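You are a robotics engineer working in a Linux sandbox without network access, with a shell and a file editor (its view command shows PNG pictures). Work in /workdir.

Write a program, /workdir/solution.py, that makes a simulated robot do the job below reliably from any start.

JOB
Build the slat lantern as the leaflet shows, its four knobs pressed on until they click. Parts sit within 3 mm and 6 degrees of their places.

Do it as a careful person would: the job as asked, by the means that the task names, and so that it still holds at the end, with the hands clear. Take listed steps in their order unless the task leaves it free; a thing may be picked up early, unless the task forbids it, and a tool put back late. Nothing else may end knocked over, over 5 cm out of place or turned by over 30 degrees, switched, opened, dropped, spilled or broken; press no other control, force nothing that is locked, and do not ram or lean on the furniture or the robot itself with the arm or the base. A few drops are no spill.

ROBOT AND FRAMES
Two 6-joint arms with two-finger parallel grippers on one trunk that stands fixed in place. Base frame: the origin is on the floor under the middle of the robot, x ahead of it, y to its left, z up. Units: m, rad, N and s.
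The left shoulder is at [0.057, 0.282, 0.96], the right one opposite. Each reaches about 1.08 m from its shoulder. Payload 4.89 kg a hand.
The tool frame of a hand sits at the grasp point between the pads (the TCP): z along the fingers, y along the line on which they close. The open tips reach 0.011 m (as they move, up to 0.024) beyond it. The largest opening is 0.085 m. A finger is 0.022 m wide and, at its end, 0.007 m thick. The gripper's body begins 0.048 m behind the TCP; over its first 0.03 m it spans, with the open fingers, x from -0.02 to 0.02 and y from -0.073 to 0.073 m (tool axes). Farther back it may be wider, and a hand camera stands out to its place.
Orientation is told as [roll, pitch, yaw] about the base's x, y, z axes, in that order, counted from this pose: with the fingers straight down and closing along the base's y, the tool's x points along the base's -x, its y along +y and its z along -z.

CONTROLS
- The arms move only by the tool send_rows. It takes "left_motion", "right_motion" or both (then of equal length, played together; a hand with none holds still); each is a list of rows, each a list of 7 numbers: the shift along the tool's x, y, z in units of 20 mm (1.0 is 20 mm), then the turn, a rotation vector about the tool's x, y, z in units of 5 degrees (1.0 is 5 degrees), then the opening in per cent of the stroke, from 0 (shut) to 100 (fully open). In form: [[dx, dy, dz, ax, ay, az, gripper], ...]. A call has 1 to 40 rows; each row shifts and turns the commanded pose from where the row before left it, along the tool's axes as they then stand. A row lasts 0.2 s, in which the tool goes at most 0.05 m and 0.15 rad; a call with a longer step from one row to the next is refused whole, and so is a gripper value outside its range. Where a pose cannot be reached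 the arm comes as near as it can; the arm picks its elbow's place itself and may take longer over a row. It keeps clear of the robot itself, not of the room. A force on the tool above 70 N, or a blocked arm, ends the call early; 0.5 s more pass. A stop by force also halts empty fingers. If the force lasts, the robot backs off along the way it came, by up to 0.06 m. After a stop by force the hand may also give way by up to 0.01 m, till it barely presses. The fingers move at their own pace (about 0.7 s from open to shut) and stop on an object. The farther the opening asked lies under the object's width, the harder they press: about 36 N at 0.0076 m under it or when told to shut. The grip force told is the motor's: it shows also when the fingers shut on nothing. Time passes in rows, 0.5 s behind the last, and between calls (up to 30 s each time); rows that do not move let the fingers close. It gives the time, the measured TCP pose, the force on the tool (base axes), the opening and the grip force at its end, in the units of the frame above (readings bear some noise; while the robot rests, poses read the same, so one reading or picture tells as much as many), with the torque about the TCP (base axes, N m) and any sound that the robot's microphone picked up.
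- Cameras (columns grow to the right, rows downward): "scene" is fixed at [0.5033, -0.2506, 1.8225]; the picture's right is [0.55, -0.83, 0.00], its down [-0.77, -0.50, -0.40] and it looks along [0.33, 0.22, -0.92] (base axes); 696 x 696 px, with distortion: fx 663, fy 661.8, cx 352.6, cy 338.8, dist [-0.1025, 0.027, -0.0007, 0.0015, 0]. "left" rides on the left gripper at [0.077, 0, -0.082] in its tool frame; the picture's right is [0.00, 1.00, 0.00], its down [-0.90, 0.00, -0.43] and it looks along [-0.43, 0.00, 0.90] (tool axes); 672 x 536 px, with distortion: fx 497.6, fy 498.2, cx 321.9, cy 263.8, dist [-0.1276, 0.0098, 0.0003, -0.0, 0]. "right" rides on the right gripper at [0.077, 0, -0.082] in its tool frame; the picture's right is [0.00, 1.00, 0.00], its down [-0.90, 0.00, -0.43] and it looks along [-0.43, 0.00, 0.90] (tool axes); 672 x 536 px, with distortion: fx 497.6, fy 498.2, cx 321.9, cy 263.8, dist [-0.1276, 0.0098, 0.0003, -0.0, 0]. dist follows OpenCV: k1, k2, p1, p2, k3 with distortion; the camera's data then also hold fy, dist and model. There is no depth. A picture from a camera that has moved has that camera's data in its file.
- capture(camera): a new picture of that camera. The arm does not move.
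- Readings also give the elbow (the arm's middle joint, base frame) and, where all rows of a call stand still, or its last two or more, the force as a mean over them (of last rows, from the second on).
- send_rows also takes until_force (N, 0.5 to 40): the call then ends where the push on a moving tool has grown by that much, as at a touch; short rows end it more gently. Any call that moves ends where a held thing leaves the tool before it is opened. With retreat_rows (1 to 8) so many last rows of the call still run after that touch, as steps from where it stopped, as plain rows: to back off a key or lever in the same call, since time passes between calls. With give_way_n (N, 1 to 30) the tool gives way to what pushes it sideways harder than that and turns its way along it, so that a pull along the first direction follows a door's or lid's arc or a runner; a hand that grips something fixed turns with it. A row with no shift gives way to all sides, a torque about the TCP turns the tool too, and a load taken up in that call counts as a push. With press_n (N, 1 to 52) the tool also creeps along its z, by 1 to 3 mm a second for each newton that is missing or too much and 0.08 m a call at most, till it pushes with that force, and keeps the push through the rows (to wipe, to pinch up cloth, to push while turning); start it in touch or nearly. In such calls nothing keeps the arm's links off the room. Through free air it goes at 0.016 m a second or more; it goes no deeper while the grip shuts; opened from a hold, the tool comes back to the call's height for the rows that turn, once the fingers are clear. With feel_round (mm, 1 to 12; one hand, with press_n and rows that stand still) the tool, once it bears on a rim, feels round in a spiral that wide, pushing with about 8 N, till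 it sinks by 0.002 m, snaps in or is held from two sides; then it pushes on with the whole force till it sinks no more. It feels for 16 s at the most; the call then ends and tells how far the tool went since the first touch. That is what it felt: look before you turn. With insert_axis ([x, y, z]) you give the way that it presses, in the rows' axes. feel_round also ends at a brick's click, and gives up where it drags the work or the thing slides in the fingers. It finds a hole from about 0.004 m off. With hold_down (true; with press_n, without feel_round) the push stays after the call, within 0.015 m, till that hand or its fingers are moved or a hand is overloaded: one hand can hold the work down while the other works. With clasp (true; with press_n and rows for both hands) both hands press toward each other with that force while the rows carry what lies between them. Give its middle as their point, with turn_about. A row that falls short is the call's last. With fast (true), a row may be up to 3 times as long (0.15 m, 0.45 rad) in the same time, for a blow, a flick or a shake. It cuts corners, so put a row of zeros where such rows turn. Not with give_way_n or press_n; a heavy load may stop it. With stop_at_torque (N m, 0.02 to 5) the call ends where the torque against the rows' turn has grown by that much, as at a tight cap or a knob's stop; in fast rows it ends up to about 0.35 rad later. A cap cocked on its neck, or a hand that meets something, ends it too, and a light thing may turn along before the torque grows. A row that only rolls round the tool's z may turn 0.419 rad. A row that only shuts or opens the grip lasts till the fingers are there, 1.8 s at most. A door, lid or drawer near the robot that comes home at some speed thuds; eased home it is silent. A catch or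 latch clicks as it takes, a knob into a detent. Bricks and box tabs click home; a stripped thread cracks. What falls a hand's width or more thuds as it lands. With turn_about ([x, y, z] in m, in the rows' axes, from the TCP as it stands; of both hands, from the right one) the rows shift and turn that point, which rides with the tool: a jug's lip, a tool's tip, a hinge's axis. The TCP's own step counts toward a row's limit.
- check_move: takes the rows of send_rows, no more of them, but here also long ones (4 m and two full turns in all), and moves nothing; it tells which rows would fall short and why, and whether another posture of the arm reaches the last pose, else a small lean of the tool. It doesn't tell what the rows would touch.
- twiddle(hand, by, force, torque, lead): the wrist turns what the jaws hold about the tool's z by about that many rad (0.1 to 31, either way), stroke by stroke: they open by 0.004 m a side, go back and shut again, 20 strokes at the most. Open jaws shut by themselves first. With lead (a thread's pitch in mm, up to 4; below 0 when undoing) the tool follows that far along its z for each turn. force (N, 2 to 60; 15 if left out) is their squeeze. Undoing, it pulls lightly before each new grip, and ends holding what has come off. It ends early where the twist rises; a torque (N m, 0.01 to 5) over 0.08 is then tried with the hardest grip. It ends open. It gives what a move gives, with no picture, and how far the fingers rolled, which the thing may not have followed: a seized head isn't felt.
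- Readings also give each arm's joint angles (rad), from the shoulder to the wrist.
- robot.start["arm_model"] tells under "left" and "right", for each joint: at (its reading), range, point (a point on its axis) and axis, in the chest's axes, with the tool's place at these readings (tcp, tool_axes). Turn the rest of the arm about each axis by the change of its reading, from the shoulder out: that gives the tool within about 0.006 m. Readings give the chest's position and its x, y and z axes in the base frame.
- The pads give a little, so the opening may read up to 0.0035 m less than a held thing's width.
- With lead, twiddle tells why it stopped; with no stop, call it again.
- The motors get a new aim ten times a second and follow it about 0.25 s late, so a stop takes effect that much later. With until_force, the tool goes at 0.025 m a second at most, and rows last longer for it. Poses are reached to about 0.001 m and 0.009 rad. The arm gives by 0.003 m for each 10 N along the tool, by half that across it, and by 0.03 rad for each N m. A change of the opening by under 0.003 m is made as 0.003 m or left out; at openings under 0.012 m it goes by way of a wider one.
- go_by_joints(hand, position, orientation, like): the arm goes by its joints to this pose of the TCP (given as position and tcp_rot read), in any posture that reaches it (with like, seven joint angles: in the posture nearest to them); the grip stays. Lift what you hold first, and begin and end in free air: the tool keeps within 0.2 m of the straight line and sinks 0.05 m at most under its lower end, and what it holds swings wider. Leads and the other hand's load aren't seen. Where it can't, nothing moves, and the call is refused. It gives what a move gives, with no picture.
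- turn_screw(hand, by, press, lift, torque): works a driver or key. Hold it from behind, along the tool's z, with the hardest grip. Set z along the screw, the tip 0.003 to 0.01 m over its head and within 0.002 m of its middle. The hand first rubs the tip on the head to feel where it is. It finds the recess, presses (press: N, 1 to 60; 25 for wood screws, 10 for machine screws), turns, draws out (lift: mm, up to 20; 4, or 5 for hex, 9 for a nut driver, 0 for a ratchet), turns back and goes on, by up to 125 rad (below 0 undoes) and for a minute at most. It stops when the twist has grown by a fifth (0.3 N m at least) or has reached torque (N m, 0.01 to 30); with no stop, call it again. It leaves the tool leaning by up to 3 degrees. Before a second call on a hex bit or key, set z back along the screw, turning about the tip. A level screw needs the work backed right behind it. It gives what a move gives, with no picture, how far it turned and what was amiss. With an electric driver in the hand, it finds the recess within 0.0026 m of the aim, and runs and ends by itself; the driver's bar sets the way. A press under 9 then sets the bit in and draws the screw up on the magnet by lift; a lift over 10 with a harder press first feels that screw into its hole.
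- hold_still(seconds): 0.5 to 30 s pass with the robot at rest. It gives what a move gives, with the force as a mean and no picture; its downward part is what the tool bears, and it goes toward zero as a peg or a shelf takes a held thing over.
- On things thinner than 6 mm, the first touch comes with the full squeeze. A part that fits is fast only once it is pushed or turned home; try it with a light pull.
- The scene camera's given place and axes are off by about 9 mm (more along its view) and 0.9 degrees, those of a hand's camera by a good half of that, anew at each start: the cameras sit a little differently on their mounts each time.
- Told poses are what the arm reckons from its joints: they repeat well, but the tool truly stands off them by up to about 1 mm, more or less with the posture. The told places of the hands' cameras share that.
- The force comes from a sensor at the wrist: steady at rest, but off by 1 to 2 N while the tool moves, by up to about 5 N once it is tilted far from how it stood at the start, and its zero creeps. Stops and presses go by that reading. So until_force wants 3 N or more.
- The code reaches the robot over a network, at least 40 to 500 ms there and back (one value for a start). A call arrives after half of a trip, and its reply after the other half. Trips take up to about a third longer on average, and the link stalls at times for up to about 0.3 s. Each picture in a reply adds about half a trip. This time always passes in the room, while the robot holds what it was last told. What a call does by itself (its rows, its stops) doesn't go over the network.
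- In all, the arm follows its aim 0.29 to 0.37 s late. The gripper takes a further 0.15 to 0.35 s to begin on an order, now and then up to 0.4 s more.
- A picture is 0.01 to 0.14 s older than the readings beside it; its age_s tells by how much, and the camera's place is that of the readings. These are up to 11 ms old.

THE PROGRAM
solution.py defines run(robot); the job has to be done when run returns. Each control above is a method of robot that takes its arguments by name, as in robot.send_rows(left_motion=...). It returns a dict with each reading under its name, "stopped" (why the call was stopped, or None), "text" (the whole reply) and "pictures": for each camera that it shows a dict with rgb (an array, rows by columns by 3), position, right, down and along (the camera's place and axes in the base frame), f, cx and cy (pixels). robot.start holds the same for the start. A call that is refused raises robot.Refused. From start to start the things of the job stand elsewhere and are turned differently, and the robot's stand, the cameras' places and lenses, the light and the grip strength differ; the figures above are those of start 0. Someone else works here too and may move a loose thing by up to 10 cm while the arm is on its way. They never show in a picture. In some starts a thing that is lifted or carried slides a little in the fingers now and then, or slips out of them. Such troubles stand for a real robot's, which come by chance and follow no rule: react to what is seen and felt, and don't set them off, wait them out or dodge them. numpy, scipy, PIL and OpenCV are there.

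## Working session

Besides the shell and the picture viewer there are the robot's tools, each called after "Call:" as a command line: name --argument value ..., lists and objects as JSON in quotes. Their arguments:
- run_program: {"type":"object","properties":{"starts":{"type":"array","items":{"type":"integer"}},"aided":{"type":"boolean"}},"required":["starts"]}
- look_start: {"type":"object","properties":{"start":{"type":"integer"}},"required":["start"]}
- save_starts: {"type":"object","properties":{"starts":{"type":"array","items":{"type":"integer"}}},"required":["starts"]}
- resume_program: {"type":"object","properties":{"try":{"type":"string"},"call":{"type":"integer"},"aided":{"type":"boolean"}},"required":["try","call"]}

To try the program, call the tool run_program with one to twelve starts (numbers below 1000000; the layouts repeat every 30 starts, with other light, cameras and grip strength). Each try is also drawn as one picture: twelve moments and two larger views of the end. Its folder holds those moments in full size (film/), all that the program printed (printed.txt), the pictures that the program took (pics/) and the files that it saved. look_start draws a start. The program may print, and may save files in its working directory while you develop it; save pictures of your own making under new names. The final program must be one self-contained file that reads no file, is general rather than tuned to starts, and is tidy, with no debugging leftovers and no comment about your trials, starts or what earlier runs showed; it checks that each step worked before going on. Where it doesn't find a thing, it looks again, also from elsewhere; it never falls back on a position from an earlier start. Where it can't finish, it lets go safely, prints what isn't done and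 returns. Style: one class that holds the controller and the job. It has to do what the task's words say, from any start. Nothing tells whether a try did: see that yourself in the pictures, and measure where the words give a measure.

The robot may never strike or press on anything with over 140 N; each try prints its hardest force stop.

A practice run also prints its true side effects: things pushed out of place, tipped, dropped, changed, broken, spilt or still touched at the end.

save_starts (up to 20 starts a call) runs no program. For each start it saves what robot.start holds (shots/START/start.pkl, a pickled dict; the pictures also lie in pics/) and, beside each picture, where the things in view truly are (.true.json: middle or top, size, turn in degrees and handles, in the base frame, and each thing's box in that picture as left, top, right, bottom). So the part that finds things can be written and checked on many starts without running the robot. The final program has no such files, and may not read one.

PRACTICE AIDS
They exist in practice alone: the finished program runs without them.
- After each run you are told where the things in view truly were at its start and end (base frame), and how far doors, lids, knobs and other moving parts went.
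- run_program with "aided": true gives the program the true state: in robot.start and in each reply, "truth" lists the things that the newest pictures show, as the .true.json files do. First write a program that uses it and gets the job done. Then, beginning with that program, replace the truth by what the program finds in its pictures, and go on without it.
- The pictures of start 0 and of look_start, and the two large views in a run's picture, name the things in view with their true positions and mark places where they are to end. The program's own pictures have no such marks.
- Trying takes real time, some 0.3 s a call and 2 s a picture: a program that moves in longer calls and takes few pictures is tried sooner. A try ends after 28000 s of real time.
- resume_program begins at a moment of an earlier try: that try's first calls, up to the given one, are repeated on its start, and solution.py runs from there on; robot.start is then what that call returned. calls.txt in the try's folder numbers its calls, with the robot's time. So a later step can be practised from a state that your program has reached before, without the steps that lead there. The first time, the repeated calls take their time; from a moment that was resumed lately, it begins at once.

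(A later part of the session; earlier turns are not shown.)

```bash
cd /workdir/dev; cat p4_search.py
```

```text
# ---------------------------------------------------------------- finding things

# Middle and spread of log(red / green), log(blue / green) and log(green), against the table's grey.
PAINTS = {
    "grey": ((0, 0, -0.1), (0.012, 0.012, 0.11)),
    "paper": ((0.005, -0.005, 0.38), (0.02, 0.02, 0.07)),
    "white": ((0.03, -0.045, 0.1), (0.012, 0.012, 0.17)),
    "wax": ((0.04, -0.13, 0.2), (0.02, 0.025, 0.13)),
    "walnut": ((0.32, -0.23, -0.8), (0.05, 0.07, 0.22)),
    "beech": ((0.24, -0.33, -0.2), (0.03, 0.05, 0.17)),
    "brass": ((0.33, -0.85, -0.35), (0.08, 0.17, 0.3)),
    "red": ((0.8, -0.11, -1.0), (0.11, 0.06, 0.35)),
    "yellow": ((0.24, -0.95, -0.3), (0.05, 0.15, 0.3)),
    "teal": ((-0.8, 0.05, -0.45), (0.17, 0.05, 0.35)),
}


def paints_of(view):
    """For each paint, how much each pixel looks like it (0 to 1)."""
    if view.paints is None:
        tone = np.log(cv2.GaussianBlur(view.rgb, (0, 0), 1.0) + 8)
        tone[..., ::2] -= tone[..., 1:2]
        tone = tone[..., (0, 2, 1)]
        pixels = pixels_of(view, np.array(list(itertools.product(np.arange(0.68, 0.97, 0.01), np.arange(-0.6, 0.6, 0.01), [TABLE_TOP]))))
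        for patch in (tone[tuple(pixels[in_picture(view, pixels, 2), ::-1].T.astype(int))], tone[::8, ::8].reshape(-1, 3)):
            patch = patch[((patch > (-0.35, -0.17, 4.5)) & (patch < (0.19, 0.35, np.inf))).all(1)]
            if len(patch) > 40:
                tone = tone - np.median(patch, 0)
                break
        brightest = np.inf, np.inf, max(tone[..., 2].max(), 0.15)
        paints = {paint: (1 / (1 + (norm((tone - np.minimum(middle, brightest)) / spread) / 2.8) ** 8)).astype(np.float32)
                  for paint, (middle, spread) in PAINTS.items()}
        view.paints = {**paints, "any post": paints["white"] + paints["walnut"], "any slat": sum(paints[paint] for paint in LAYERS)}
    return view.paints


def focused(view, part):
    """A view of a held part. It stresses the level edges, which move if the part slips, and a slat's own paint."""
    heed = cv2.dilate(paints_of(view)[part.shape.paints[0]], np.ones((7, 7), np.uint8)) if "slat" in part.name else view.heed
    return Record(**{**vars(view), "heed": heed, "edges": view.edges * heed[..., None] ** 2, "upright_weight": 0.15})


def unexplained(view, known):
    """The pixels that show neither the fingers nor a thing that is known already."""
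    paints = paints_of(view)
    free = np.ones(view.rgb.shape[:2], np.float32)
    for thing in [view.gripper, *known]:
        cover = np.zeros(free.shape, np.uint8)
        for pose, half in zip(thing.shape.solids.pose, thing.shape.solids.half):
            corners = apply(inv(camera_of(view)) @ thing.pose @ pose, np.array(list(itertools.product(*np.outer(half, (-1, 0, 1))))))
            corners = corners[corners[:, 2] > 0.6 * norm(corners)]
            if len(corners) > 2:
                cv2.fillConvexPoly(cover, cv2.convexHull(project(view, corners).astype(np.int32)), 1)
        own = set(thing.shape.paints) - {None}
        if own and "paper" not in own:
            cover *= sum(paints[paint] for paint in own) > 0.2
        free *= 1 - cv2.dilate(cover, np.ones((5, 5), np.uint8))
    return free


def likeness(thing, views, others):
    """The share of a thing's visible bulk that shows its paint, and the share that is visible."""
    points = apply(thing.pose, thing.shape.balls[:, :3])
    hits = seen = 0
    for view in views:
        pixels = pixels_of(view, points)
        ok = in_picture(view, pixels, 2)
        ok[ok] = ~hidden(solids_of([t for t in [view.gripper, *others] if t is not thing]), spot(camera_of(view)), points[ok], MM)
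        for paint in set(thing.shape.paints) - {None}:
            mine = ok & (thing.shape.ball_paints == paint)
            if mine.any():
                hits += sample(paints_of(view)[paint], pixels[None, mine]).sum()
                seen += mine.sum()
    return hits / max(seen, 1), seen / len(points)


def guesses(form, rests, views, known, floor, region):
    """Poses on a level floor at which the colours that are not yet explained suit a shape."""
    size = norm(np.ptp(form.balls[:, :3], axis=0)) / 2 + form.balls[:, 3].max()
    cell = np.clip(size / 18, 3 * MM, 8 * MM)
    pad = int((size * 2 + 0.03) / cell)
    xs, ys = (np.arange(lo - pad * cell, hi + pad * cell, cell) for lo, hi in zip(*region))
    free = [unexplained(view, known) for view in views]

    @functools.cache
    def evidence(paint, level, inside):
        points = np.dstack([*np.meshgrid(xs, ys, indexing="ij"), np.full((len(xs), len(ys)), floor + level * 2 * cell)])
        total = 0
        for view, mask in zip(views, free):
            pixels, paints = pixels_of(view, points), paints_of(view)
            field = paints[paint] - 0.7 * paints["grey"] if inside else -0.5 * paints[paint]
            total = total + sample(field * mask, pixels) * in_picture(view, pixels, 1)
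        return total.astype(np.float32)

    found = []
    for rest, first, last in rests:
        painted = np.flatnonzero(form.ball_paints != "None")
        painted = np.random.default_rng(0).permutation(painted)[:100]
        points = apply(rest, form.balls[painted, :3])
        ring = np.array(list(itertools.product(*[np.linspace(-size - 0.02, size + 0.02, 31)] * 2, [0])))
        apart = distances(solids_of([Record(shape=form, pose=rest)]), ring + 6 * MM * Z).min(0)
        ring = ring[(apart > 6 * MM) & (apart < 8 * MM + size / 8)]
        ring = ring[::max(1, len(ring) // 30)]
        probes = [(p, str(paint), True, 1 / len(points)) for p, paint in zip(points, form.ball_paints[painted])]
        probes += [(p, form.paints[0], False, 1 / len(ring)) for p in ring]
        yaws = np.linspace(first, last, max(1, int((last - first) * DEG * size / cell / 2)), endpoint=False) * DEG
        for half in np.array_split(yaws, 2 if last - first > 180 else 1):
            scores = np.zeros((len(half), len(xs) - 2 * pad, len(ys) - 2 * pad), np.float32)
            for score, yaw in zip(scores, half):
                for point, paint, inside, weight in probes:
                    i, j = pad + np.round(apply(turn(Z, yaw), point)[:2] / cell).astype(int)
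                    score += np.float32(weight) * evidence(paint, round(point[2] / cell / 2), inside)[i:i + score.shape[0], j:j + score.shape[1]]
            for _ in range(4):
                k, i, j = np.unravel_index(scores.argmax(), scores.shape)
                found.append((scores[k, i, j], shift(xs[i + pad], ys[j + pad], floor) @ turn(Z, half[k]) @ rest))
                near = int(min(0.6 * size, 0.02) / cell) + 2
                scores[:, max(0, i - near):i + near, max(0, j - near):j + near] = -1
    found.sort(key=lambda entry: -entry[0])
    return [pose for score, pose in found if score > max(0.1, 0.6 * found[0][0])][:12]


def settle(thing, views, others, spread, rough=True):
    """Fits one thing to the views and gives the share of its edges that they bear out."""
    spread = np.array(spread, float)
    if thing.name in ROUND and not fallen(thing):
        spread[5] = 0
    for share in (1, 0.4) if rough else ():
        align(job_for(thing, views, spread * share * (1, 1, 0, 0, 0, 1)), others)
    job, = fit([job_for(thing, views, spread)], others)
    return job.support if job.seen > 15 else 0


def settle_turned(thing, views, others, spread):
    """As settle, for a post or the frame: each is nearly the same after a quarter turn about its axis."""
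    options = [Record(**{**vars(thing), "pose": thing.pose @ turn(Z, k * 90 * DEG)}) for k in range(2 if thing.name == "frame" else 4)]
    supports = [settle(option, views, others, spread, rough=False) for option in options]
    thing.pose = options[int(np.argmax(supports))].pose
    return max(supports)


def frame_paper(leaflet, views):
    """Moves the leaflet to where it has paper just within its rim and none just beyond."""
    rim = leaflet.shape.edges[::2]
    outward = rim[:, :3] - rim[:, :3].mean(0)
    outward = unit(outward - (outward * rim[:, 3:6]).sum(1, keepdims=True) * rim[:, 3:6])
    free = [unexplained(view, []) for view in views]
    for scale in (1, 0.3):
        steps = np.linspace(-scale, scale, 15)
        poses = np.array([shift(0.05 * x, 0.07 * y) @ leaflet.pose @ turn(Z, 10 * DEG * a) for x in steps for y in steps for a in steps])
        score = 0
        for view, mask in zip(views, free):
            inner, outer = (pixels_of(view, apply(poses, rim[:, :3] + side * 8 * MM * scale * outward)) for side in (-1, 1))
            seen = in_picture(view, inner, 1) * in_picture(view, outer, 1) * sample(mask, inner) * sample(mask, outer)
            score = score + ((sample(paints_of(view)["paper"], inner) - sample(paints_of(view)["paper"], outer)) * seen).sum(1)
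        leaflet.pose = poses[score.argmax()]


def blanks_in(name, pose):
    """Stand-ins for all that a rack holds at first; other things hold nothing."""
    blank, places = STOCK.get(name, (None, []))
    return [new_thing(blank, pose @ place) for place in places]


def find(name, views, known, region, floor=TABLE_TOP, form=None, rests=None):
    """The best match for a kind of thing that rests on a level floor within a region, or None."""
    form = form or merged([new_thing(name, UPRIGHT), *blanks_in(name, UPRIGHT)])
    best, merit = None, 0
    for pose in guesses(form, rests or KINDS[name].rests, views, known, floor, region):
        thing = Record(name=name, shape=form, pose=pose)
        if name == "leaflet":
            frame_paper(thing, views)
        support = settle(thing, views, known, (12, 12, 0.5, 0, 0, 9), rough=name != "leaflet")
        if name == "frame":
            support = settle_turned(thing, views, known, (2, 2, 0.5, 0, 0, 2))
        like, _ = likeness(thing, views, known)
        overlap = -(distances(solids_of(known), apply(thing.pose, form.balls[:, :3])) - form.balls[:, 3]).min(initial=1)
        if support > 0.5 and like > 0.35 and overlap < 4 * MM and support * (1 + like) > merit:
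            best, merit = new_thing(name, thing.pose), support * (1 + like)
    return best


def tumbled(name, views, known, region):
    """Poses, turned any way, in which a part fills the patches of its paint; they are bred from random ones."""
    form, random = KINDS[name].shape, np.random.default_rng(0)
    body = form.balls[form.ball_paints == form.paints[0]]
    lo, hi = (body[:, :3] - body[:, 3:]).min(0), (body[:, :3] + body[:, 3:]).max(0)
    half = (hi - lo) / 2
    probes = np.array(list(itertools.product(*[np.linspace(-0.9 * h, 0.9 * h, 2 + 2 * int(h / 0.016)) for h in half])))
    if name in ROUND:
        probes[:, :2] = unit(probes[:, :2]) * np.abs(probes[:, :2]).max(1, keepdims=True)
    masks = [paints_of(view)[form.paints[0]] * unexplained(view, known) for view in views]
    fields = [cv2.GaussianBlur(mask - 0.5 * paints_of(view)["grey"], (0, 0), 1.5) for view, mask in zip(views, masks)]

    def evidence(points):
        pixels = [pixels_of(view, points) for view in views]
        return sum(sample(field, p) * in_picture(view, p, 1) for view, field, p in zip(views, fields, pixels))

    cells = np.stack(np.meshgrid(*[np.arange(*span, 0.007) for span in (*zip(*region), (TABLE_TOP + 0.003, TABLE_TOP + 0.19))]), -1)
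    weights = np.maximum(evidence(cells.reshape(len(cells), -1, 3)).ravel().astype(float), 0.01) ** 8
    seeds = random.choice(cells.reshape(-1, 3), 3000, p=weights / weights.sum())
    rays = []
    for view, mask in zip(views, masks):
        pixels = np.argwhere(mask > 0.6)[:, ::-1].astype(np.float32)
        for u, v in cv2.undistortPoints(random.choice(pixels, 40)[:, None], np.array(
                [[view.focal[0], 0, view.centre[0]], [0, view.focal[1], view.centre[1]], Z]), np.array(view.dist))[:, 0] if len(pixels) > 50 else ():
            rays.append([spot(camera_of(view)), camera_of(view)[:3, :3] @ (u, v, 1)])
    eyes, ways = np.array(rays).reshape(-1, 2, 3).transpose(1, 0, 2)
    for _ in range(3 if rays else 0):
        middles, turns = seeds + random.normal(0, 0.012, seeds.shape), Rotation.random(len(seeds), random)
        for scale in np.geomspace(1, 0.06, 14):
            axes = turns.as_matrix()
            points = middles[:, None] + probes @ axes.transpose(0, 2, 1)
            start, way = (eyes - middles[:, None]) @ axes, ways @ axes
            a, b = (-half - MM - start) / way, (half + MM - start) / way
            covered = (np.minimum(a, b).max(-1) < np.maximum(a, b).min(-1)).mean(1)
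            score = evidence(points).mean(1) / len(views) + covered - 50 * np.maximum(TABLE_TOP - points[..., 2].min(1), 0)
            best = np.argsort(-score)[np.arange(2000) % 100]
            fresh = scale * (np.arange(2000) >= 100)[:, None]
            middles = middles[best] + fresh * random.normal(0, 0.008, (2000, 3))
            turns = Rotation.from_rotvec(fresh * random.normal(0, 0.25, (2000, 3))) * turns[best]
        yield screw(np.r_[middles[0], turns[0].as_rotvec()]) @ shift(*-(lo + hi) / 2)


def floors(known, region):
    """The heights of the table and of the flat tops on it, each with its share of a region."""
    yield TABLE_TOP, region
    for thing in known:
        corners = apply(thing.pose, thing.shape.balls[:, :3])[:, :2]
        lo, hi = np.maximum(region[0], corners.min(0) - 0.01), np.minimum(region[1], corners.max(0) + 0.01)
        if thing.name in ("base", "frame", *STOCK) and (hi - lo).min() > 0.02:
            yield thing.pose[2, 3] + 2 * thing.shape.solids.half[0, 2], (lo, hi)


def placings(part, views, known, region):
    """Poses worth trying for a part that has fallen: at rest on a level floor, and then leaning any way."""
    for (floor, area), rest in itertools.product(floors(known, region), KINDS[part.name].rests):
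        found = find(part.name, views, known, area, floor, rests=[rest])
        yield from [found.pose] if found else []
    for pose in tumbled(part.name, views, known, region) if part.name not in ("frame", "knob") else ():
        pose = pose if pose[2, 2] > 0 else flipped(part, pose)
        if family(part) == "slat" and abs(pose[2, 1]) > 0.8:
            yield shift(*apply(pose, SLAT_HEIGHT / 2 * Z) - 2.85 * MM * Z) @ turn(Z, heading(pose)) @ LYING["slat"]
        ways = [pose, flipped(part, pose)] if family(part) != "slat" and lean(pose) > 40 * DEG else [pose]
        yield from [way @ turn(Z, k * 90 * DEG) for way in ways for k in range(4 if family(part) == "post" else 1)]


def find_anyhow(part, views, known, region, hints):
    """The pose of a part that may have fallen, or None. The hints are poses to try first."""
    def room(pose):
        balls = carried_balls(pose, part.shape)
        return min(gap(solids_of(known), balls[:, :3], balls[:, 3]), (balls[:, 2] - balls[:, 3]).min() - TABLE_TOP)

    def edges_borne_out(pose):
        job, = fit([job_for(new_thing(part.name, pose), views, (1, 1, 1, 1, 1, 1))], known)
        return job.seen * (job.support - 0.5)

    middle, extent = part.shape.balls[:, :3].mean(0), np.ptp(part.shape.balls[:, :3], axis=0)
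    best, merit = None, 0.66 if part.name in ROUND else 0.55
    for count, pose in enumerate(itertools.chain(hints, placings(part, views, known, region))):
        trial = new_thing(part.name, pose)
        level = abs(np.sin(2 * lean(pose))) < 0.02 if KINDS[part.name].rests else abs(pose[2, 1]) > 0.9999
        if level and count >= len(hints) and room(pose) < -4 * MM:
            continue
        turning = np.zeros(3) if level else np.array([12, 12, 0]) if part.name in ROUND else np.where(extent == extent.max(), 12, 3)
        for share in (1, 0.4):
            align(job_for(trial, views, share * np.r_[3, 3, 3, turning], trial.pose @ shift(*middle)), known)
        tipping = 0.2 if level else 4
        support = settle(trial, views, known, (3, 3, 3, tipping, tipping, 4), rough=False) + 0.05 * level
        if support > merit and room(trial.pose) < 6 * MM and likeness(trial, views, known)[0] > 0.25:
            best, merit = trial, support
        if merit > 0.85 and count < len(hints):
            break
    if best and part.name == "dish":    # it has the same outline either way up
        return max(best.pose, flipped(part, best.pose), key=edges_borne_out)
    return best and best.pose


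def top_of(table):
    """The region of the table's top on which things may lie."""
    return spot(table.pose)[:2] + (0.01, -0.68), spot(table.pose)[:2] + (0.62, 0.68)


def find_table(views):
    """The table is the grey area; its near edge and its left end place it."""
    xs, ys = np.arange(0.45, 0.95, 0.005), np.arange(-0.4, 0.95, 0.005)
    points = np.dstack([*np.meshgrid(xs, ys, indexing="ij"), np.full((len(xs), len(ys)), TABLE_TOP)])
    grey = 0
    for view in views:
        pixels, paints = pixels_of(view, points), paints_of(view)
        field = paints["grey"] + paints["paper"] - 0.4
        grey = grey + sample(field * unexplained(view, []), pixels) * in_picture(view, pixels, 1)
    covered = grey[::-1].cumsum(0)[::-1].cumsum(1)
    i, j = np.unravel_index(covered.argmax(), covered.shape)
    table = new_thing("table", shift(xs[i], ys[j] - 0.698, TABLE_TOP))
    return table if settle(table, views, [], (15, 25, 0, 0, 0, 3)) > 0.4 else None


def stock_of(rack, views, known):
    """The posts or slats that stand in a rack, told apart by their colours."""
    blanks = blanks_in(rack.name, rack.pose)
    stock = []
    for blank in blanks:
        others = known + [b for b in blanks if b is not blank]
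        names = ("corner post", "door post") if rack.name == "post rack" else [f"{paint} slat" for paint in LAYERS]
        options = [new_thing(name, blank.pose, rack) for name in names]
        likes = [likeness(option, views, others)[0] for option in options]
        if max(likes) > 0.35:
            stock.append(options[int(np.argmax(likes))])
    return stock


def notches(post, view, others):
    """For each side of a post's top, how much darker its middle is than its flanks; NaN where that is hidden."""
    spots = np.array([(x, y, POST_TOP / MM + 0.3) for y in (-7.5, -6, -2, -1, 0, 1, 2, 6, 7.5) for x in (7.5, 8.7, 10)]) * MM
    middle = np.abs(spots[:, 1]) < 3 * MM
    blockers = solids_of([post, view.gripper, *others])
    depths = np.full(4, np.nan)
    for side in range(4):
        points = apply(post.pose @ turn(Z, side * 90 * DEG), spots)
        pixels = pixels_of(view, points)
        ok = in_picture(view, pixels, 2) & ~hidden(blockers, spot(camera_of(view)), points + 0.5 * MM * Z, 0.5 * MM)
        tone = np.log(sample(view.rgb, pixels[None])[0].sum(1) + 10)
        if (ok & middle).sum() > 5 and (ok & ~middle).sum() > 3:
            depths[side] = np.median(tone[ok & ~middle]) - np.median(tone[ok & middle])
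    return depths


def turn_by_grooves(post, views, others):
    """Turns a post in quarter turns till its grooves lie where the views show notches. Tells whether that is clear."""
    evidence = sum(np.nan_to_num(np.clip(notches(post, view, others), 0, 0.5) - 0.2) for view in views)
    scores = evidence + (post.name == "corner post") * np.roll(evidence, -1)
    post.pose = post.pose @ turn(Z, scores.argmax() * 90 * DEG)
    return np.ptp(np.sort(scores)[-2:]) > 0.15
```

```bash
cd /workdir/dev; cat p5_arm.py
```

```text
# ---------------------------------------------------------------- reach, clearance and routes

STROKE = 0.085
UPPER_ARM, FOREARM = 0.425, 0.392
WRIST_OFFSET, WRIST_LINK, WRIST_TO_TCP = 0.134, 0.1, 0.242
STRETCH = 0.8           # the most that a plan may ask between the shoulder and the forearm's end
ROLL_LIMIT = 2.8        # of the last joint
TILT_LIMIT = 63 * DEG   # of the tool, from straight down
CROSSING = 0.24         # how far a hand may go over to the other arm's side
ROOMY = 30 * MM         # more clearance than this is of no use
DOWN = np.diag([-1.0, 1, -1, 1])


def pointing(yaw, tilt):
    """A tool that points down, leaning by tilt toward the heading yaw; its camera is on the rear side."""
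    return turn(Z, yaw) @ turn(Y, -tilt) @ DOWN


def posture(arm, tools):
    """How an arm stands at each of these tool poses."""
    along = tools[:, :3, 2]
    wrist = tools[:, :3, 3] - WRIST_TO_TCP * along - arm.shoulder
    pan = np.arctan2(wrist[:, 1], wrist[:, 0]) + arm.side * np.arcsin(np.minimum(WRIST_OFFSET / norm(wrist[:, :2]), 1))
    out = np.c_[np.cos(pan), np.sin(pan), 0 * pan]
    back = unit(np.cross(np.cross(Z, out), along))
    bend = wrist + WRIST_LINK * back
    end = out * (bend * out).sum(1, keepdims=True) + bend * Z
    stretch = norm(end)
    pitch = np.arcsin(end[:, 2] / stretch) + np.arccos(np.clip((UPPER_ARM ** 2 + stretch ** 2 - FOREARM ** 2) / (2 * UPPER_ARM * stretch), -1, 1))
    elbow = UPPER_ARM * (out * np.cos(pitch)[:, None] + Z * np.sin(pitch)[:, None])
    links = [(elbow + share * (end - elbow), 0.05) for share in np.arange(0, 0.9, 0.125)]
    links += [(end, 0.06), ((end + bend) / 2, 0.05), (bend, 0.06), ((bend + wrist) / 2, 0.05), (wrist, 0.06)]
    links += [(wrist + length * along, 0.044) for length in (0.05, 0.085, 0.12)]
    return Record(out=out, back=back, stretch=stretch,
                  roll=np.arctan2((np.cross(back, tools[:, :3, 0]) * along).sum(1), (back * tools[:, :3, 0]).sum(1)),
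                  centres=np.stack([centre for centre, _ in links], 1) + arm.shoulder, radii=np.array([r for _, r in links]))


def within_reach(arm, tools, limit=STRETCH):
    """These poses, each drawn toward the shoulder as far as its reach demands."""
    tools = np.array(tools)
    for _ in range(4):
        state = posture(arm, tools)
        tools[:, :3, 3] -= np.maximum(state.stretch - limit, 0)[:, None] * state.out
    return tools


def hand_balls(arm, width, load=None, grip=None):
    """Balls that fill a hand, its camera and what it holds, in the tool frame."""
    balls = [gripper_shape(round(width, 3)).balls, carried_balls(CAMERA_MOUNT, CAMERA), carried_balls(arm.mount.pose, CAMERA)]
    return np.vstack(balls + ([carried_balls(inv(grip), load.shape)] if load else []))


def gap(solids, centres, radii):
    """The least distance between balls and solids, up to ROOMY."""
    if not len(solids.half):
        return ROOMY
    lo, hi = (centres - radii[:, None]).min(0), (centres + radii[:, None]).max(0)
    size = (np.abs(solids.pose[:, :3, :3]) @ solids.half[:, :, None])[:, :, 0] + ROOMY
    near = ((solids.pose[:, :3, 3] + size > lo) & (solids.pose[:, :3, 3] - size < hi)).all(1)
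    nearby = Record(pose=solids.pose[near], half=solids.half[near], round=solids.round[near])
    return (distances(nearby, centres) - radii).min(initial=ROOMY)


def clearance(arm, tools, balls, solids):
    """For each tool pose, the gap between the arm with its hand and the solids."""
    tools = np.array(tools)
    state = posture(arm, tools)
    links = (distances(solids, state.centres.reshape(-1, 3)).reshape(-1, *state.centres.shape[:2]) - state.radii).min((0, 2), initial=ROOMY)
    return np.minimum(links, [gap(solids, centres, balls[:, 3]) for centres in apply(tools, balls[:, :3])])


def between(start, goal, share):
    return start @ screw(share * twist_of(inv(start) @ goal))


def sweep(arm, start, goal):
    """Poses along the line between two, turning the way that the last joint allows."""
    rolls = posture(arm, np.array([start, goal])).roll
    count = 2 + int(max(norm(spot(goal) - spot(start)) / 0.012, max(np.ptp(rolls), angle_between(start, goal)) / 0.08))
    tools = np.linspace(start, goal, count)
    along = tools[:, :3, 2] = unit(tools[:, :3, 2])
    back, roll = posture(arm, tools).back, np.linspace(*rolls, count)[:, None]
    tools[:, :3, 0] = back * np.cos(roll) + np.cross(along, back) * np.sin(roll)
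    tools[:, :3, 1] = np.cross(along, tools[:, :3, 0])
    return tools


def paced(tools, gaps):
    """One pose for each row along a leg of a route: slow at its ends and where it is tight."""
    lengths = norm(np.diff(tools[:, :3, 3], axis=0))
    angles = np.array([angle_between(a, b) for a, b in zip(tools, tools[1:])])
    swept = lengths + 0.12 * angles
    to_end = np.minimum(swept.cumsum(), swept[::-1].cumsum()[::-1])
    step = np.minimum(0.01 + 1.5 * np.maximum(np.minimum(gaps[1:], gaps[:-1]), 0), 0.006 + 0.7 * to_end)
    times = np.r_[0, np.max([swept / step, lengths / 0.045, angles / 0.135], 0).cumsum()]
    places = np.interp(np.linspace(0, times[-1], int(np.ceil(times[-1])) + 1)[1:], times, np.arange(len(tools)))
    return [between(tools[int(p)], tools[min(int(p) + 1, len(tools) - 1)], p % 1) for p in places]


def route(arm, start, goal, balls, solids, least):
    """Row poses of a short, roomy way from start to goal, with at least this much clearance, or None."""
    limit = max(STRETCH, *posture(arm, np.array([start, goal])).stretch)
    least = min(least, clearance(arm, [start, goal], balls, solids).min() - MM)
    best, lowest = None, np.inf
    for height in (None, *(max(start[2, 3], goal[2, 3]) + np.array([0, 0.025, 0.05, 0.08, 0.12, 0.17, 0.23]))):
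        tops = [] if height is None else within_reach(arm, [raised(end, height - end[2, 3]) for end in (start, goal)], limit)
        corners = [start, *tops, goal]
        legs = [within_reach(arm, sweep(arm, a, b), limit) for a, b in zip(corners, corners[1:]) if not np.allclose(a, b)]
        cost = 0.012 * sum(len(leg) for leg in legs)
        if cost >= lowest:
            break
        gaps = [clearance(arm, leg, balls, solids) for leg in legs]
        cost += sum((0.4 * (1 - g / ROOMY) ** 3).sum() for g in gaps)
        if cost < lowest and all(g.min() > least for g in gaps):
            best, lowest = [pose for leg, g in zip(legs, gaps) for pose in paced(leg, g)], cost
    return best


# ---------------------------------------------------------------- grips

HOVER = 12 * MM         # of a carried part over the mouth of its seat
BACK_OFF = 70 * MM      # of an empty hand from its grip


def pinch(width, opening, height, tilt, yaw=0, along=0, depth=8, rest=UPRIGHT, snug=False):
    """A grip whose fingertips end at this height over the part's origin (mm and degrees), for a part that rests so.

    A snug grip is a last resort, in which the fingers may graze a neighbour.
    """
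    pads = shift(along * MM, 0, (height + depth * (np.cos(tilt * DEG) + np.sin(abs(tilt) * DEG))) * MM)
    pose = inv(rest) @ turn(Z, yaw * DEG) @ pads @ pointing(0, tilt * DEG) @ shift(z=depth * MM - tip_reach(width * MM))
    return Record(pose=pose, width=width * MM, opening=opening * MM, cost=abs(tilt) / 40 + 2 * snug, room=(-1 if snug else 2.5) * MM)


TILTS = 0, 10, 20, 30, 40
GRIPS = {
    "fingertips": [pinch(0, 0, 0, tilt) for tilt in TILTS],
    "base": [pinch(0, 0, 25, tilt, depth=5) for tilt in TILTS],
    "rack": [pinch(56, 74, 10, tilt, along=along) for tilt in TILTS for along in (-62, 0)],
    "dish": [pinch(52, 70, 7, tilt) for tilt in TILTS],
    "candle": [pinch(38, 58, 42, tilt) for tilt in TILTS],
    "knob": [pinch(22, 38, 4, tilt) for tilt in TILTS],
    "frame": [pinch(16, 40, 35, tilt) for tilt in TILTS],
    "post": [pinch(24, 40, 85, tilt, yaw) for tilt in TILTS for yaw in (0, 90, 180, 270)],
    "slat": [pinch(6, 18, 22, tilt, along=-8) for tilt in TILTS[:3]],
}
SLANTS = 30, 40, 50, 60, 75, 90, -40, -50, -60, -75, -90     # grips that suit a part both lying and standing
FALLEN_GRIPS = {
    "dish": [pinch(52, 70, 3, tilt, rest=rest) for tilt in SLANTS for rest in (UPRIGHT, UPSIDE_DOWN["dish"])],
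    "candle": [pinch(38, 58, 34, tilt) for tilt in SLANTS],
    "knob": [*[pinch(22, 38, 6.5, tilt, depth=3) for tilt in SLANTS],
             *[pinch(23.5, 36, 4, tilt, yaw, rest=shift(-MM) @ LYING["knob"]) for tilt in (0, 15, 30, 45) for yaw in (90, 270)],
             *[pinch(26, 42, 3, tilt, yaw + askew, rest=shift(-MM) @ LYING["knob"])
               for tilt in (40, 55) for yaw in range(0, 360, 90) for askew in (-28, 28)]],
    "post": [pinch(24, 40, height, tilt, yaw, depth=4) for tilt in SLANTS for height in (80, 50) for yaw in (0, 90, 180, 270)],
    "slat": [*[pinch(6, 18, 16, tilt, along=-30 * np.sign(tilt)) for tilt in (0, 30, 40, 50, -40, -50, -60)],
             pinch(6, 18, 24, 0, along=-34), *[pinch(39, 50, 1.6, 0, along=along, rest=LYING["slat"]) for along in (-34, 34)],
             *[pinch(39, 54, 1.6 - abs(tilt) / 50, tilt, along=-20 * np.sign(tilt), rest=LYING["slat"]) for tilt in (0, 15, -15, 30, 40, -40, -50, -60)]],
}
SNUG_GRIPS = {
    "slat": [pinch(6, 12.5, height, tilt, along=-8, snug=True) for tilt in TILTS[:3] for height in (28, 32)],
    "post": [pinch(24, 31, height, 90, yaw, depth=4, snug=True) for height in (20, 60, 100) for yaw in (0, 90, 180, 270)],
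}


def grips_for(part):
    grips = FALLEN_GRIPS.get(family(part), []) if fallen(part) else GRIPS[family(part)]
    return grips if part.on else grips + SNUG_GRIPS.get(family(part), [])


def same_poses(part, pose):
    """The poses in which a part can be gripped just as in this one."""
    count = {"post": 1, "slat": 2, "frame": 2, "rack": 2}.get(family(part), 24)
    poses = [pose @ turn(Z, k * 2 * np.pi / count) for k in range(count)]
    return np.array(poses + [flipped(part, pose) for pose in poses if family(part) == "slat" and fallen(part)])


def strain(arm, tools):
    """How awkward each tool pose is for an arm; infinite if it is out of reach."""
    state = posture(arm, tools)
    cost = 20 * np.maximum(state.stretch - 0.76, 0) + 0.1 * np.abs(state.roll)
    within = (state.stretch <= STRETCH) & (np.abs(state.roll) <= ROLL_LIMIT) & (-tools[:, 2, 2] > np.cos(TILT_LIMIT))
    return np.where(within & (arm.side * tools[:, 1, 3] > -CROSSING), cost, np.inf)


def overreach(arm, tools, easy):
    return 10 * max(0, posture(arm, tools).stretch.max() - easy)


def easiest(arm, grip, poses, lift, floor, solids, limit=np.inf):
    """Of these poses of a part, the one where an arm best takes or leaves it: (cost, index) or None.

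    The open hand comes and goes along its fingers; the loaded one moves straight up or down by lift.
    """
    tools = poses @ grip.pose
    costs = np.maximum(strain(arm, tools), strain(arm, raised(tools, lift)))
    empty, shut = hand_balls(arm, grip.opening), hand_balls(arm, grip.width)
    best = None
    for index in np.argsort(costs):
        tool = tools[index]
        if costs[index] >= limit:
            break
        if min(clearance(arm, [tool], balls, floor)[0] for balls in (empty, shut)) < 1.5 * MM:
            continue
        way_in = within_reach(arm, [tool @ shift(z=-share * BACK_OFF) for share in (0, 0.25, 0.5, 1)])
        room = clearance(arm, way_in, empty, solids).min()
        if room > grip.room:
            room = min(room, *clearance(arm, [raised(tool, share * lift) for share in (0, 0.33, 0.67, 1)], shut, solids))
        cost = costs[index] + 2 * max(0, 1 - room / (14 * MM)) ** 2
        if room > grip.room and cost < limit:
            best, limit = (cost, index), cost
    return best


def nudges(part, solids, table):
    """Free moves of a part, drawn under the fingertips or pushed by them.

    Each tells where the fingertips begin, their stroke, how far the part goes, and the room that it gains.
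    """
    centres, radii = apply(part.pose, part.shape.balls[:, :3]), part.shape.balls[:, 3]
    middle = centres[part.shape.ball_paints == part.shape.paints[0]].mean(0)
    top = (centres[:, 2] + radii)[norm((centres - middle)[:, :2]) < radii + 6 * MM].max(initial=middle[2])
    low = (middle[2] + (centres[:, 2] - radii).min()) / 2 + 1.5 * MM
    lengthwise = np.r_[np.linalg.svd((centres - middle)[:, :2])[2][0], 0]

    def room(offset):
        to_edge = apply(inv(table.pose), centres + offset)[:, 0]
        return np.minimum(np.min([*distances(solids, centres + offset), to_edge], 0) - radii, ROOMY)

    for yaw in range(0, 360, 30):
        way = apply(turn(Z, yaw * DEG), lengthwise)
        behind = middle - (((middle - centres) @ way + radii).max() + 16 * MM) * way
        for length in range(9, 118, 9):
            offset = length * MM * way
            if room(offset).min() < min(room(0).min(), 0) - 2.5 * MM:
                break
            gain = room(offset).mean() - room(0).mean()
            if length in (18, 36, 72, 117) and part.name not in ROUND:
                yield Record(drawn=True, point=np.r_[middle[:2], top], stroke=offset, offset=offset, gain=gain / 2)
            if length in (18, 36) and yaw % 90 == 0:
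                yield Record(drawn=False, point=np.r_[behind[:2], low], stroke=offset + 7 * MM * way, offset=offset, gain=gain)
```

```bash
cd /workdir/dev; sed -n 1,430p p6_job.py
```

```text
# ---------------------------------------------------------------- the controller and the job

ROW_UNITS = np.repeat([20 * MM, 5 * DEG], 3)
TOUCH = 4.0             # N
SEARCH = [(0, 0)] * 2 + [r * np.array([np.cos(a), np.sin(a)]) for r in (0.8 * MM, 1.7 * MM) for a in np.array([0, 3, 1, 4, 2, 5]) * 60 * DEG]
# How a part may have slid in the fingers (mm and degrees): drop and pitch, the play in these, and the play sideways.
SMALL_SLIPS = [(0, 0, 1, 0), (0, 0, 6, 0), (0, 0, 6, 3)]
ALL_SLIPS = SMALL_SLIPS + [(drop, pitch, 6, 3) for pitch in (0, 11, -11, 22, -22) for drop in (0, 10, 20, 30)][1:]
PAD_PLANE = np.array([1, 0, 1, 0, 1, 0])    # the ways in which a part can sit askew between the pads


def seat(title, pose, depth, on=None, guides=(), fall=0.0):
    """A place for a part: pose() tells it, the part goes in by depth, and the guides border it."""
    return Record(title=title, pose=pose, depth=depth, on=on, guides=guides, fall=fall)


def trail(thing, offset):
    """Copies of a thing along a slide."""
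    return [Record(shape=thing.shape, pose=shift(*share * offset) @ thing.pose) for share in np.linspace(0, 1, 6)]


class LanternBuilder:
    """Finds the parts, makes room, and puts the lantern together. Troubles are raised as RuntimeError."""

    def __init__(self, robot):
        self.robot = robot
        self.left, self.right = self.arms = [
            Record(name=name, side=side, shoulder=np.array([0.06, 0.42 * side, 0.96]), rest=shift(0.54, 0.36 * side, 1.12) @ DOWN,
                   mount=Record(pose=CAMERA_MOUNT), opening=STROKE, load=None, pinch=None, grip=None)
            for name, side in (("left", 1), ("right", -1))]
        self.table = self.base = None
        self.things = []
        self.drawn = dict.fromkeys(STOCK, np.zeros(3))
        self.left_to_do = ["dish", "candle", *["corner post", "door post"] * 2, *[f"{paint} slat" for paint in LAYERS] * 3,
                           "frame", *["knob", "knob's click"] * 4]
        self.nudged, self.missed = [], []
        self.clicked = self.slipped = False
        self.read(robot.start)

    # ------------------------------------------------------------ what is known

    def other(self, arm):
        return self.left if arm is self.right else self.right

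    def named(self, name):
        return [thing for thing in self.things if thing.name == name]

    def without(self, *left_out):
        return [thing for thing in self.things if not any(thing is other for other in left_out)]

    def group_of(self, thing):
        """What a thing stands on, or the thing itself, followed by all that moves with it."""
        root = thing.on or thing
        return [root, *[other for other in self.things if other.on is root]]

    def obstacles(self, *left_out):
        return solids_of([*self.without(*left_out), *filter(None, [self.table])])

    # ------------------------------------------------------------ moving

    def read(self, reply):
        self.reply = reply
        self.clicked = self.clicked or "snap" in reply.get("heard", "")
        for arm in self.arms:
            arm.tool = shift(*reply[f"{arm.name}_position"]) @ screw(np.r_[0, 0, 0, Rotation.from_euler("xyz", reply[f"{arm.name}_tcp_rot"]).as_rotvec()]) @ DOWN
            arm.width = reply[f"{arm.name}_grip_width"]
            if arm.load:
                arm.load.pose = arm.tool @ inv(arm.grip)

    def send(self, arm, tools, **options):
        """Plays one row for each tool pose. Tells whether a touch ended them."""
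        poses = [arm.tool, *tools]
        rows = [[*map(float, twist_of(inv(a) @ b) / ROW_UNITS), 0.0 if arm.load else float(100 * arm.opening / STROKE)] for a, b in zip(poses, poses[1:])]
        for first in range(0, len(rows), 40):
            try:
                self.read(self.robot.send_rows(**{f"{arm.name}_motion": rows[first:first + 40]}, **options))
            except self.robot.Refused as refusal:
                raise RuntimeError(f"a move was refused: {refusal}") from None
            stopped, part = self.reply["stopped"] or "", arm.load
            if part and (arm.width < 0.5 * arm.pinch.width or "left the tool" in stopped):
                self.slipped = True
                self.let_go(arm, part.pose, None)
                raise RuntimeError(f"the {part.name} has slipped out of the fingers")
            if stopped and "until_force" in options:
                return True
            if stopped:
                raise RuntimeError(f"the {arm.name} arm {stopped}")
        return False

    def glide(self, arm, goal, step=0.012, force=None):
        """Goes straight to a pose, or till the push grows by force. Tells whether it did grow."""
        count = 1 + int(max(norm(spot(goal) - spot(arm.tool)) / step, angle_between(goal, arm.tool) / 0.05))
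        tools = [between(arm.tool, goal, k / count) for k in range(1, count + 1)]
        tools = within_reach(arm, tools + [goal], STRETCH + 0.008)
        return self.send(arm, tools, **({"until_force": force} if force else {}))

    def steer(self, arm, goal, point):
        """Brings the tool to a pose close by, till this point of the tool's frame is just in its place."""
        for _ in range(4):
            miss = apply(goal, point) - apply(arm.tool, point)
            if angle_between(goal, arm.tool) > 0.7 * DEG or norm(miss) > 1.5 * MM:
                self.glide(arm, goal, 0.005)
            elif norm(miss[:2]) > 0.3 * MM:
                self.glide(arm, shift(*0.6 * miss) @ arm.tool)

    def travel(self, arm, goal):
        """Goes round all that is known to a pose, with the other arm out of the way."""
        other = self.other(arm)
        if goal is not arm.rest and norm(spot(other.tool) - spot(other.rest)) > 0.02:
            self.travel(other, other.rest)
        widths = {arm.width} if arm.load else {round(arm.width, 2), round(arm.opening, 2)}
        balls, solids = np.vstack([hand_balls(arm, width, arm.load, arm.grip) for width in widths]), self.obstacles(arm.load)
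        for least, stops in itertools.product((6 * MM, 2 * MM), ([arm.tool, goal], [arm.tool, arm.rest, goal])):
            legs = [route(arm, a, b, balls, solids, least) for a, b in zip(stops, stops[1:])]
            if None not in legs:
                break
        else:
            raise RuntimeError(f"the {arm.name} arm has no free way")
        self.send(arm, [*itertools.chain(*legs), goal, goal])
        if norm(spot(arm.tool) - spot(goal)) > 0.015:
            raise RuntimeError(f"the {arm.name} arm fell short")

    def set_opening(self, arm, opening):
        arm.opening = opening
        self.send(arm, [arm.tool])

    def back_off(self, arm):
        self.glide(arm, arm.tool @ shift(z=-BACK_OFF))

    def persist(self, step, failure):
        """Repeats a step till it tells that it is done. After repeated trouble, all is looked over first."""
        troubles = []
        for _ in range(14):
            try:
                if len(troubles) > 1:
                    self.review()
                if step():
                    return
            except RuntimeError as trouble:
                troubles.append(str(trouble))
                if self.left.load or self.right.load or troubles.count(str(trouble)) > 3:
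                    raise
                print(trouble)
        raise RuntimeError(failure)

    # ------------------------------------------------------------ looking

    def look(self, arm):
        return make_view(self.robot.capture(camera=arm.name)["pictures"][arm.name], arm.tool, arm.width, arm.mount)

    def peer(self, arm, point, distance, aside=0.0):
        """Looks at a point from about this far beyond the fingers, with the heading turned aside as far as there is room."""
        yaw = np.arctan2(*(point - arm.shoulder)[1::-1]) + aside
        balls, solids = hand_balls(arm, arm.opening), self.obstacles()
        for swing in (0, 30, -30, 60, -60, 90, -90):
            tools = np.array([shift(*point) @ pointing(yaw + swing * DEG, tilt * DEG) @ shift(-0.015, 0, -distance - extra)
                              for extra in (0, 0.05, 0.1) for tilt in TILTS])
            tools = np.concatenate([tools, within_reach(arm, tools[-2:], 0.76)[::-1]])
            usable = (strain(arm, tools) < 0.8) & (clearance(arm, tools, balls, solids) > 0.02)
            if usable.any():
                self.travel(arm, tools[usable.argmax()])
                break
        return self.look(arm)

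    def refit(self, thing, views, others, spread):
        """Moves a thing to where the views show it, if they show it close to where it was thought to be."""
        best, merit = None, 0.5
        sure = 1 if thing.name == "slat rack" else 0.6      # its slots repeat, so that the colours have to tell
        for scale in (0, 1, 2.2) if thing.name in ("base", *STOCK) else (0, 1):
            trial = Record(**vars(thing))
            support = settle(trial, views, others, np.multiply(spread, max(scale, 1)), rough=scale > 0)
            if support > merit and (support > sure or likeness(trial, views, others)[0] > 0.3):
                best, merit = trial.pose, support + 0.05
            if merit > (0.68 if scale else 0.8):
                break
        if best is not None:
            thing.pose = best
        return best is not None

    def refresh(self, thing, views):
        """Fits a thing together with all that it moves with. Tells whether it was seen."""
        group = self.group_of(thing)
        whole = Record(name=group[0].name, shape=merged(group), pose=group[0].pose)
        seen = self.refit(whole, views, self.without(*group), (6, 6, 0.7, 0.1, 0.1, 3))
        self.shift_group(group, whole.pose)
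        return seen

    @staticmethod
    def shift_group(group, pose):
        change = screw(twist_of(pose @ inv(group[0].pose)))
        for thing in group:
            thing.pose = change @ thing.pose

    def refine(self, part, views):
        """Fits one part within the play of its seat."""
        return self.refit(part, views, self.without(part), (1, 1, 0.3, 0.3, 0.3, 2))

    def fit_load(self, arm, views, slips, needed):
        """Finds how the part sits in the fingers, near one of these slips. Tells whether that is clear enough."""
        part, others, tool = arm.load, self.without(arm.load), views[0].tool
        if part.name == "frame":    # its round handle can also roll between the pads
            before = tool @ inv(arm.grip)
            pivot, rolling, pitching = before @ shift(z=HANDLE), 1.5, 1
        else:
            before = tool @ inv(arm.pinch.pose @ screw(twist_of(inv(arm.pinch.pose) @ arm.grip) * PAD_PLANE))
            pivot = shift(*apply(tool, 0.01 * Z)) @ turn(Z, np.arctan2(-tool[0, 1], tool[1, 1]))
            rolling, pitching = 0, 0.1 if part.name == "knob" else 1
        best, merit = None, needed
        for drop, pitch, size, aside in slips:
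            pitched = pivot @ turn(Y, pitch * pitching * DEG) @ inv(pivot) @ before
            trial = new_thing(part.name, raised(pitched, -drop * MM))
            play = np.array([aside, 0, size, size * rolling, size * pitching, 0])
            for share in (1, 0.4, 0.15) if size > 1 else ():
                align(job_for(trial, views, play * share, pivot), others)
            job, = fit([job_for(trial, views, np.where(play > 0, play, 0.6), pivot)], others, spans=(3, 2, 1.5))
            rating = job.support - 0.02 * (size - 1 + aside) - 0.002 * (drop + abs(pitch))
            if rating > merit and job.seen > 5:
                best, merit = trial.pose, rating
                if job.support > 0.8:
                    break
        if best is not None:
            arm.grip = inv(best) @ tool
            part.pose = arm.tool @ inv(arm.grip)
        return best is not None

    def check_load(self, arm, view):
        """Finds how the carried part sits in the fingers; if in doubt, also against another background."""
        views = [focused(view, arm.load)]
        if not self.fit_load(arm, views, SMALL_SLIPS, 0.6):
            self.glide(arm, raised(arm.tool, 0.05))
            views.append(Record(**{**vars(focused(self.look(arm), arm.load)), "tool": view.tool, "gripper": view.gripper}))
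            if not self.fit_load(arm, views, ALL_SLIPS, 0.4):
                raise RuntimeError(f"the {arm.load.name} can't be made out in the fingers")

    def overview(self, x=0.66, height=1.15):
        """Pictures of the whole table."""
        views = []
        for arm, ys in ((self.left, (0.45, 0.15)), (self.right, (-0.12, -0.38))):
            arm.opening = STROKE
            for y in ys:
                self.travel(arm, shift(x, y, height) @ DOWN)
                views.append(self.look(arm))
        return views

    def survey(self):
        """Finds the cameras on their mounts, the table, and all that stands on it."""
        views = self.overview()
        for arm in self.arms:
            if calibrate([view for view in views if view.mount is arm.mount]) < 0.7:
                raise RuntimeError(f"the {arm.name} camera doesn't show its fingers")
        wanted = ["leaflet", "slat rack", "base", "frame", "post rack", "dish", "candle"] + ["knob"] * 4
        for standpoint in (None, (0.74, 1.08), (0.6, 1.22)):
            views = self.overview(*standpoint) if standpoint else views
            self.table = self.table or find_table(views)
            for name in list(wanted) if self.table else ():
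                thing = find(name, views, self.things, top_of(self.table), rests=KINDS[name].rests[:1])
                stock = stock_of(thing, views, self.things) if thing else []
                if thing and len(stock) == len(blanks_in(name, UPRIGHT)):
                    self.things += [thing, *stock]
                    wanted.remove(name)
            if not wanted:
                break
        else:
            raise RuntimeError("not found: " + ", ".join(wanted))
        self.base, = self.named("base")
        posts = self.group_of(self.named("post rack")[0])[1:]
        for pair in (posts[:2], posts[2:]):
            self.read_grooves(self.right, pair)

    def read_grooves(self, arm, posts):
        """Looks closely at posts in their rack, till it is clear which way their grooves face."""
        arm.opening, views = 0.04, []
        for aside in (0, 50, -50, 0):
            views.append(self.peer(arm, np.mean([spot(post.pose) for post in posts], 0) + POST_TOP * Z, 0.09, aside * DEG))
            if not self.refresh(posts[0], views):
                self.seek(arm, posts[0].on)
                views = []
                continue
            for post in posts:
                settle_turned(post, views, self.without(post), (1, 1, 0.3, 0.3, 0.3, 3))
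            if all([turn_by_grooves(post, views, self.without(post)) for post in posts]):
                return

    def glances(self, arm, places):
        """Views from three sides of each of these places in turn, and last of the whole table, each with the region shown."""
        arm.opening = STROKE
        for place in places:
            point = np.r_[place[:2], max(TABLE_TOP, place[2] - 0.05)]
            views = [self.peer(arm, point, 0.22, aside * DEG) for aside in (-65, 0, 65)]
            yield views, (np.maximum(place[:2] - 0.18, top_of(self.table)[0]), place[:2] + 0.18)
        yield self.overview(), top_of(self.table)

    def seek(self, arm, thing):
        """Finds a thing again that isn't where it was thought to be: with what it stood on, or else by itself."""
        root, before = thing.on or thing, spot(thing.pose)
        if root is self.base or root.name in STOCK:
            print(f"looking for the {root.name}")
            group = self.group_of(root)
            known = [other for other in self.without(*group) if not fallen(other)]
            rests = [(moved_to(root.pose, (0, 0, 0)), -35, 35)]
            for views, region in self.glances(arm, [spot(root.pose)]):
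                found = find(root.name, views, known, region, form=merged(group), rests=rests)
                if found:
                    self.shift_group(group, found.pose)
                    break
            else:
                raise RuntimeError(f"the {root.name} is not to be found")
            if thing is root or norm(spot(thing.pose) - before) > 4 * MM:
                return
        self.locate(arm, thing, [Record(seat=self.seat_under(thing), way=UPRIGHT)] if thing.on else [])

    def locate(self, arm, part, options=()):
        """Finds a part that may have fallen. If it is in the seat of one of these options, gives that option."""
        print(f"looking for the {part.name}")
        hints = [option.seat.pose() @ option.way for option in options]
        here = np.r_[spot(part.pose)[:2], TABLE_TOP]
        places = sorted(map(spot, hints), key=lambda place: norm((place - here)[:2]))
        if not places or norm((places[0] - here)[:2]) > 0.06:
            places.insert(0, here)
        part.pose, part.on = moved_to(part.pose, places[0]), None
        for views, region in self.glances(arm, places):
            pose = find_anyhow(part, views, self.without(part), region, hints)
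            if pose is not None:
                part.pose = pose
                for option, hint in zip(options, hints):
                    if norm((spot(pose) - spot(hint)) * (1, 1, 0.6)) < 2.5 * MM and pose[:3, 2] @ hint[:3, 2] > np.cos(3 * DEG):
                        part.on = option.seat.on
                        return option
                return None
        raise RuntimeError(f"the {part.name} is not to be found")

    def review(self, *left_out):
        """Checks that all on the table is where it was thought to be."""
        views = self.overview()
        loose = [thing for thing in self.without(*left_out) if not thing.on and thing.name != "leaflet"]
        for thing in [thing for thing in loose if not self.refresh(thing, views)]:
            self.seek(self.left if thing.pose[1, 3] > 0 else self.right, thing)

    # ------------------------------------------------------------ planning

    def surroundings(self, part, support):
        """The solids that a hand may come close to at a part, and all the others."""
        floor, sunk = [self.table, *filter(None, [support])], 0
        if not part.on:
            balls = carried_balls(part.pose, part.shape)
            floor += [thing for thing in self.without(part, support) if top_height(thing) < (balls[:, 2] - balls[:, 3]).min() + 3 * MM]
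            sunk = np.clip(gap(solids_of(floor), balls[:, :3], balls[:, 3]) - 0.2 * MM, -3 * MM, 0)
        return (solids_of([Record(shape=thing.shape, pose=raised(thing.pose, sunk)) for thing in floor]),
                solids_of(self.without(part, *floor)))

    def plan(self, part, seats):
        """The easiest way to bring a part to one of these seats, or None."""
        if not seats:
            return None
        starts = same_poses(part, part.pose)
        ends = np.concatenate([raised(same_poses(part, s.pose()), s.fall) for s in seats])
        here, there = self.surroundings(part, part.on), self.surroundings(part, seats[0].on)
        best, limit = None, np.inf
        for grip, arm in itertools.product(grips_for(part), self.arms):
            if any(old.grip is grip and old.arm is arm and norm(old.point - spot(part.pose)) < 4 * MM for old in self.missed):
                continue
            start = easiest(arm, grip, starts, self.depth_of(part) + HOVER, *here, limit - grip.cost)
            end = start and easiest(arm, grip, ends, self.entry(part, seats[0]) - seats[0].fall, *there, limit - grip.cost - start[0])
            if end:
                limit = grip.cost + start[0] + end[0]
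                which, way = divmod(end[1], len(starts))
                best = Record(cost=limit, arm=arm, grip=grip, seat=seats[which], way=same_poses(part, UPRIGHT)[way],
                              start=inv(part.pose) @ starts[start[1]], point=spot(part.pose))
        return best

    @staticmethod
    def depth_of(part):
        """How deep a part sits in its rack."""
        return {"post": TENON, "slat": 10 * MM}.get(family(part), 0)

    @staticmethod
    def entry(part, place):
        """How high over its seat a part begins to go straight down; a slat begins above the pins."""
        return place.depth + (PIN + 6 * MM if family(part) == "slat" else HOVER)

    def spare_places(self, part, keep_off=(), rest=UPRIGHT):
        """Free seats on the table where a part can wait: easy ones for the left and the right arm in turn."""
        lo, hi = top_of(self.table)
        points = np.array(list(itertools.product(np.arange(lo[0] + 0.05, 0.9, 0.02), np.arange(lo[1] + 0.15, hi[1] - 0.1, 0.02), [TABLE_TOP + 0.01])))
        size = norm(apply(rest, part.shape.balls[:, :3])[:, :2]).max()
        room = distances(solids_of([*self.without(part), *keep_off]), points).min(0) - size
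        costs = [0.5 * norm(points - spot(part.pose)) + 5 * np.maximum(0.08 - room, 0) + np.where(room < 0.035, np.inf, 0)
                 + 3 * np.maximum(posture(arm, np.array([shift(*point) @ DOWN for point in points])).stretch - 0.7, 0)
                 for arm in self.arms]
        poses = []
        for cost in costs * 4:
            if np.isfinite(cost.min()):
                point = points[cost.argmin()]
                poses.append(shift(*point[:2], TABLE_TOP) @ rest)
                cost[norm(points - point) < 0.05] = np.inf
        return [seat("a spare place", pose.copy, 0) for pose in poses]

    def rack_places(self, part, rests):
        """The free seats in the rack of a post or slat."""
        rack, *others = self.group_of(self.named(f"{family(part)} rack")[0])
        places = [place @ rest for place in STOCK[rack.name][1] for rest in rests
                  if all(other is part or norm(spot(other.pose) - spot(rack.pose @ place)) > 0.015 for other in others)]
        return [seat("its rack", lambda place=place: rack.pose @ place, self.depth_of(part), rack) for place in places]

    # ------------------------------------------------------------ taking and placing

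    def reach_for(self, arm, thing, grip, start):
        """Brings the open fingers round a thing. Tells whether it was where it was thought to be."""
        arm.opening = grip.opening
        expected = thing.pose
        self.travel(arm, within_reach(arm, [thing.pose @ start @ grip.pose @ shift(z=-BACK_OFF)])[0])
        for stage, distance in enumerate((25 * MM, 0, 0)):
            views = [self.look(arm)]
            if not self.refresh(thing, views) or thing.on and not self.refine(thing, views):
                self.glide(arm, raised(arm.tool, BACK_OFF if stage else 0))
                self.seek(arm, thing)
                return False
            if norm(spot(thing.pose) - spot(expected)) > (4 * MM if stage else 12 * MM):
                self.glide(arm, arm.tool @ shift(z=-BACK_OFF if stage else 0))
                return False
            expected = thing.pose
            goal = thing.pose @ start @ grip.pose @ shift(z=-distance)
            if stage == 0:
                self.glide(arm, goal @ shift(z=-0.02))
            if self.glide(arm, goal, 0.005, force=TOUCH + 2 if stage < 2 else None):
                self.back_off(arm)
                raise RuntimeError(f"the fingers met something on the way to the {thing.name}")
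        return True
```

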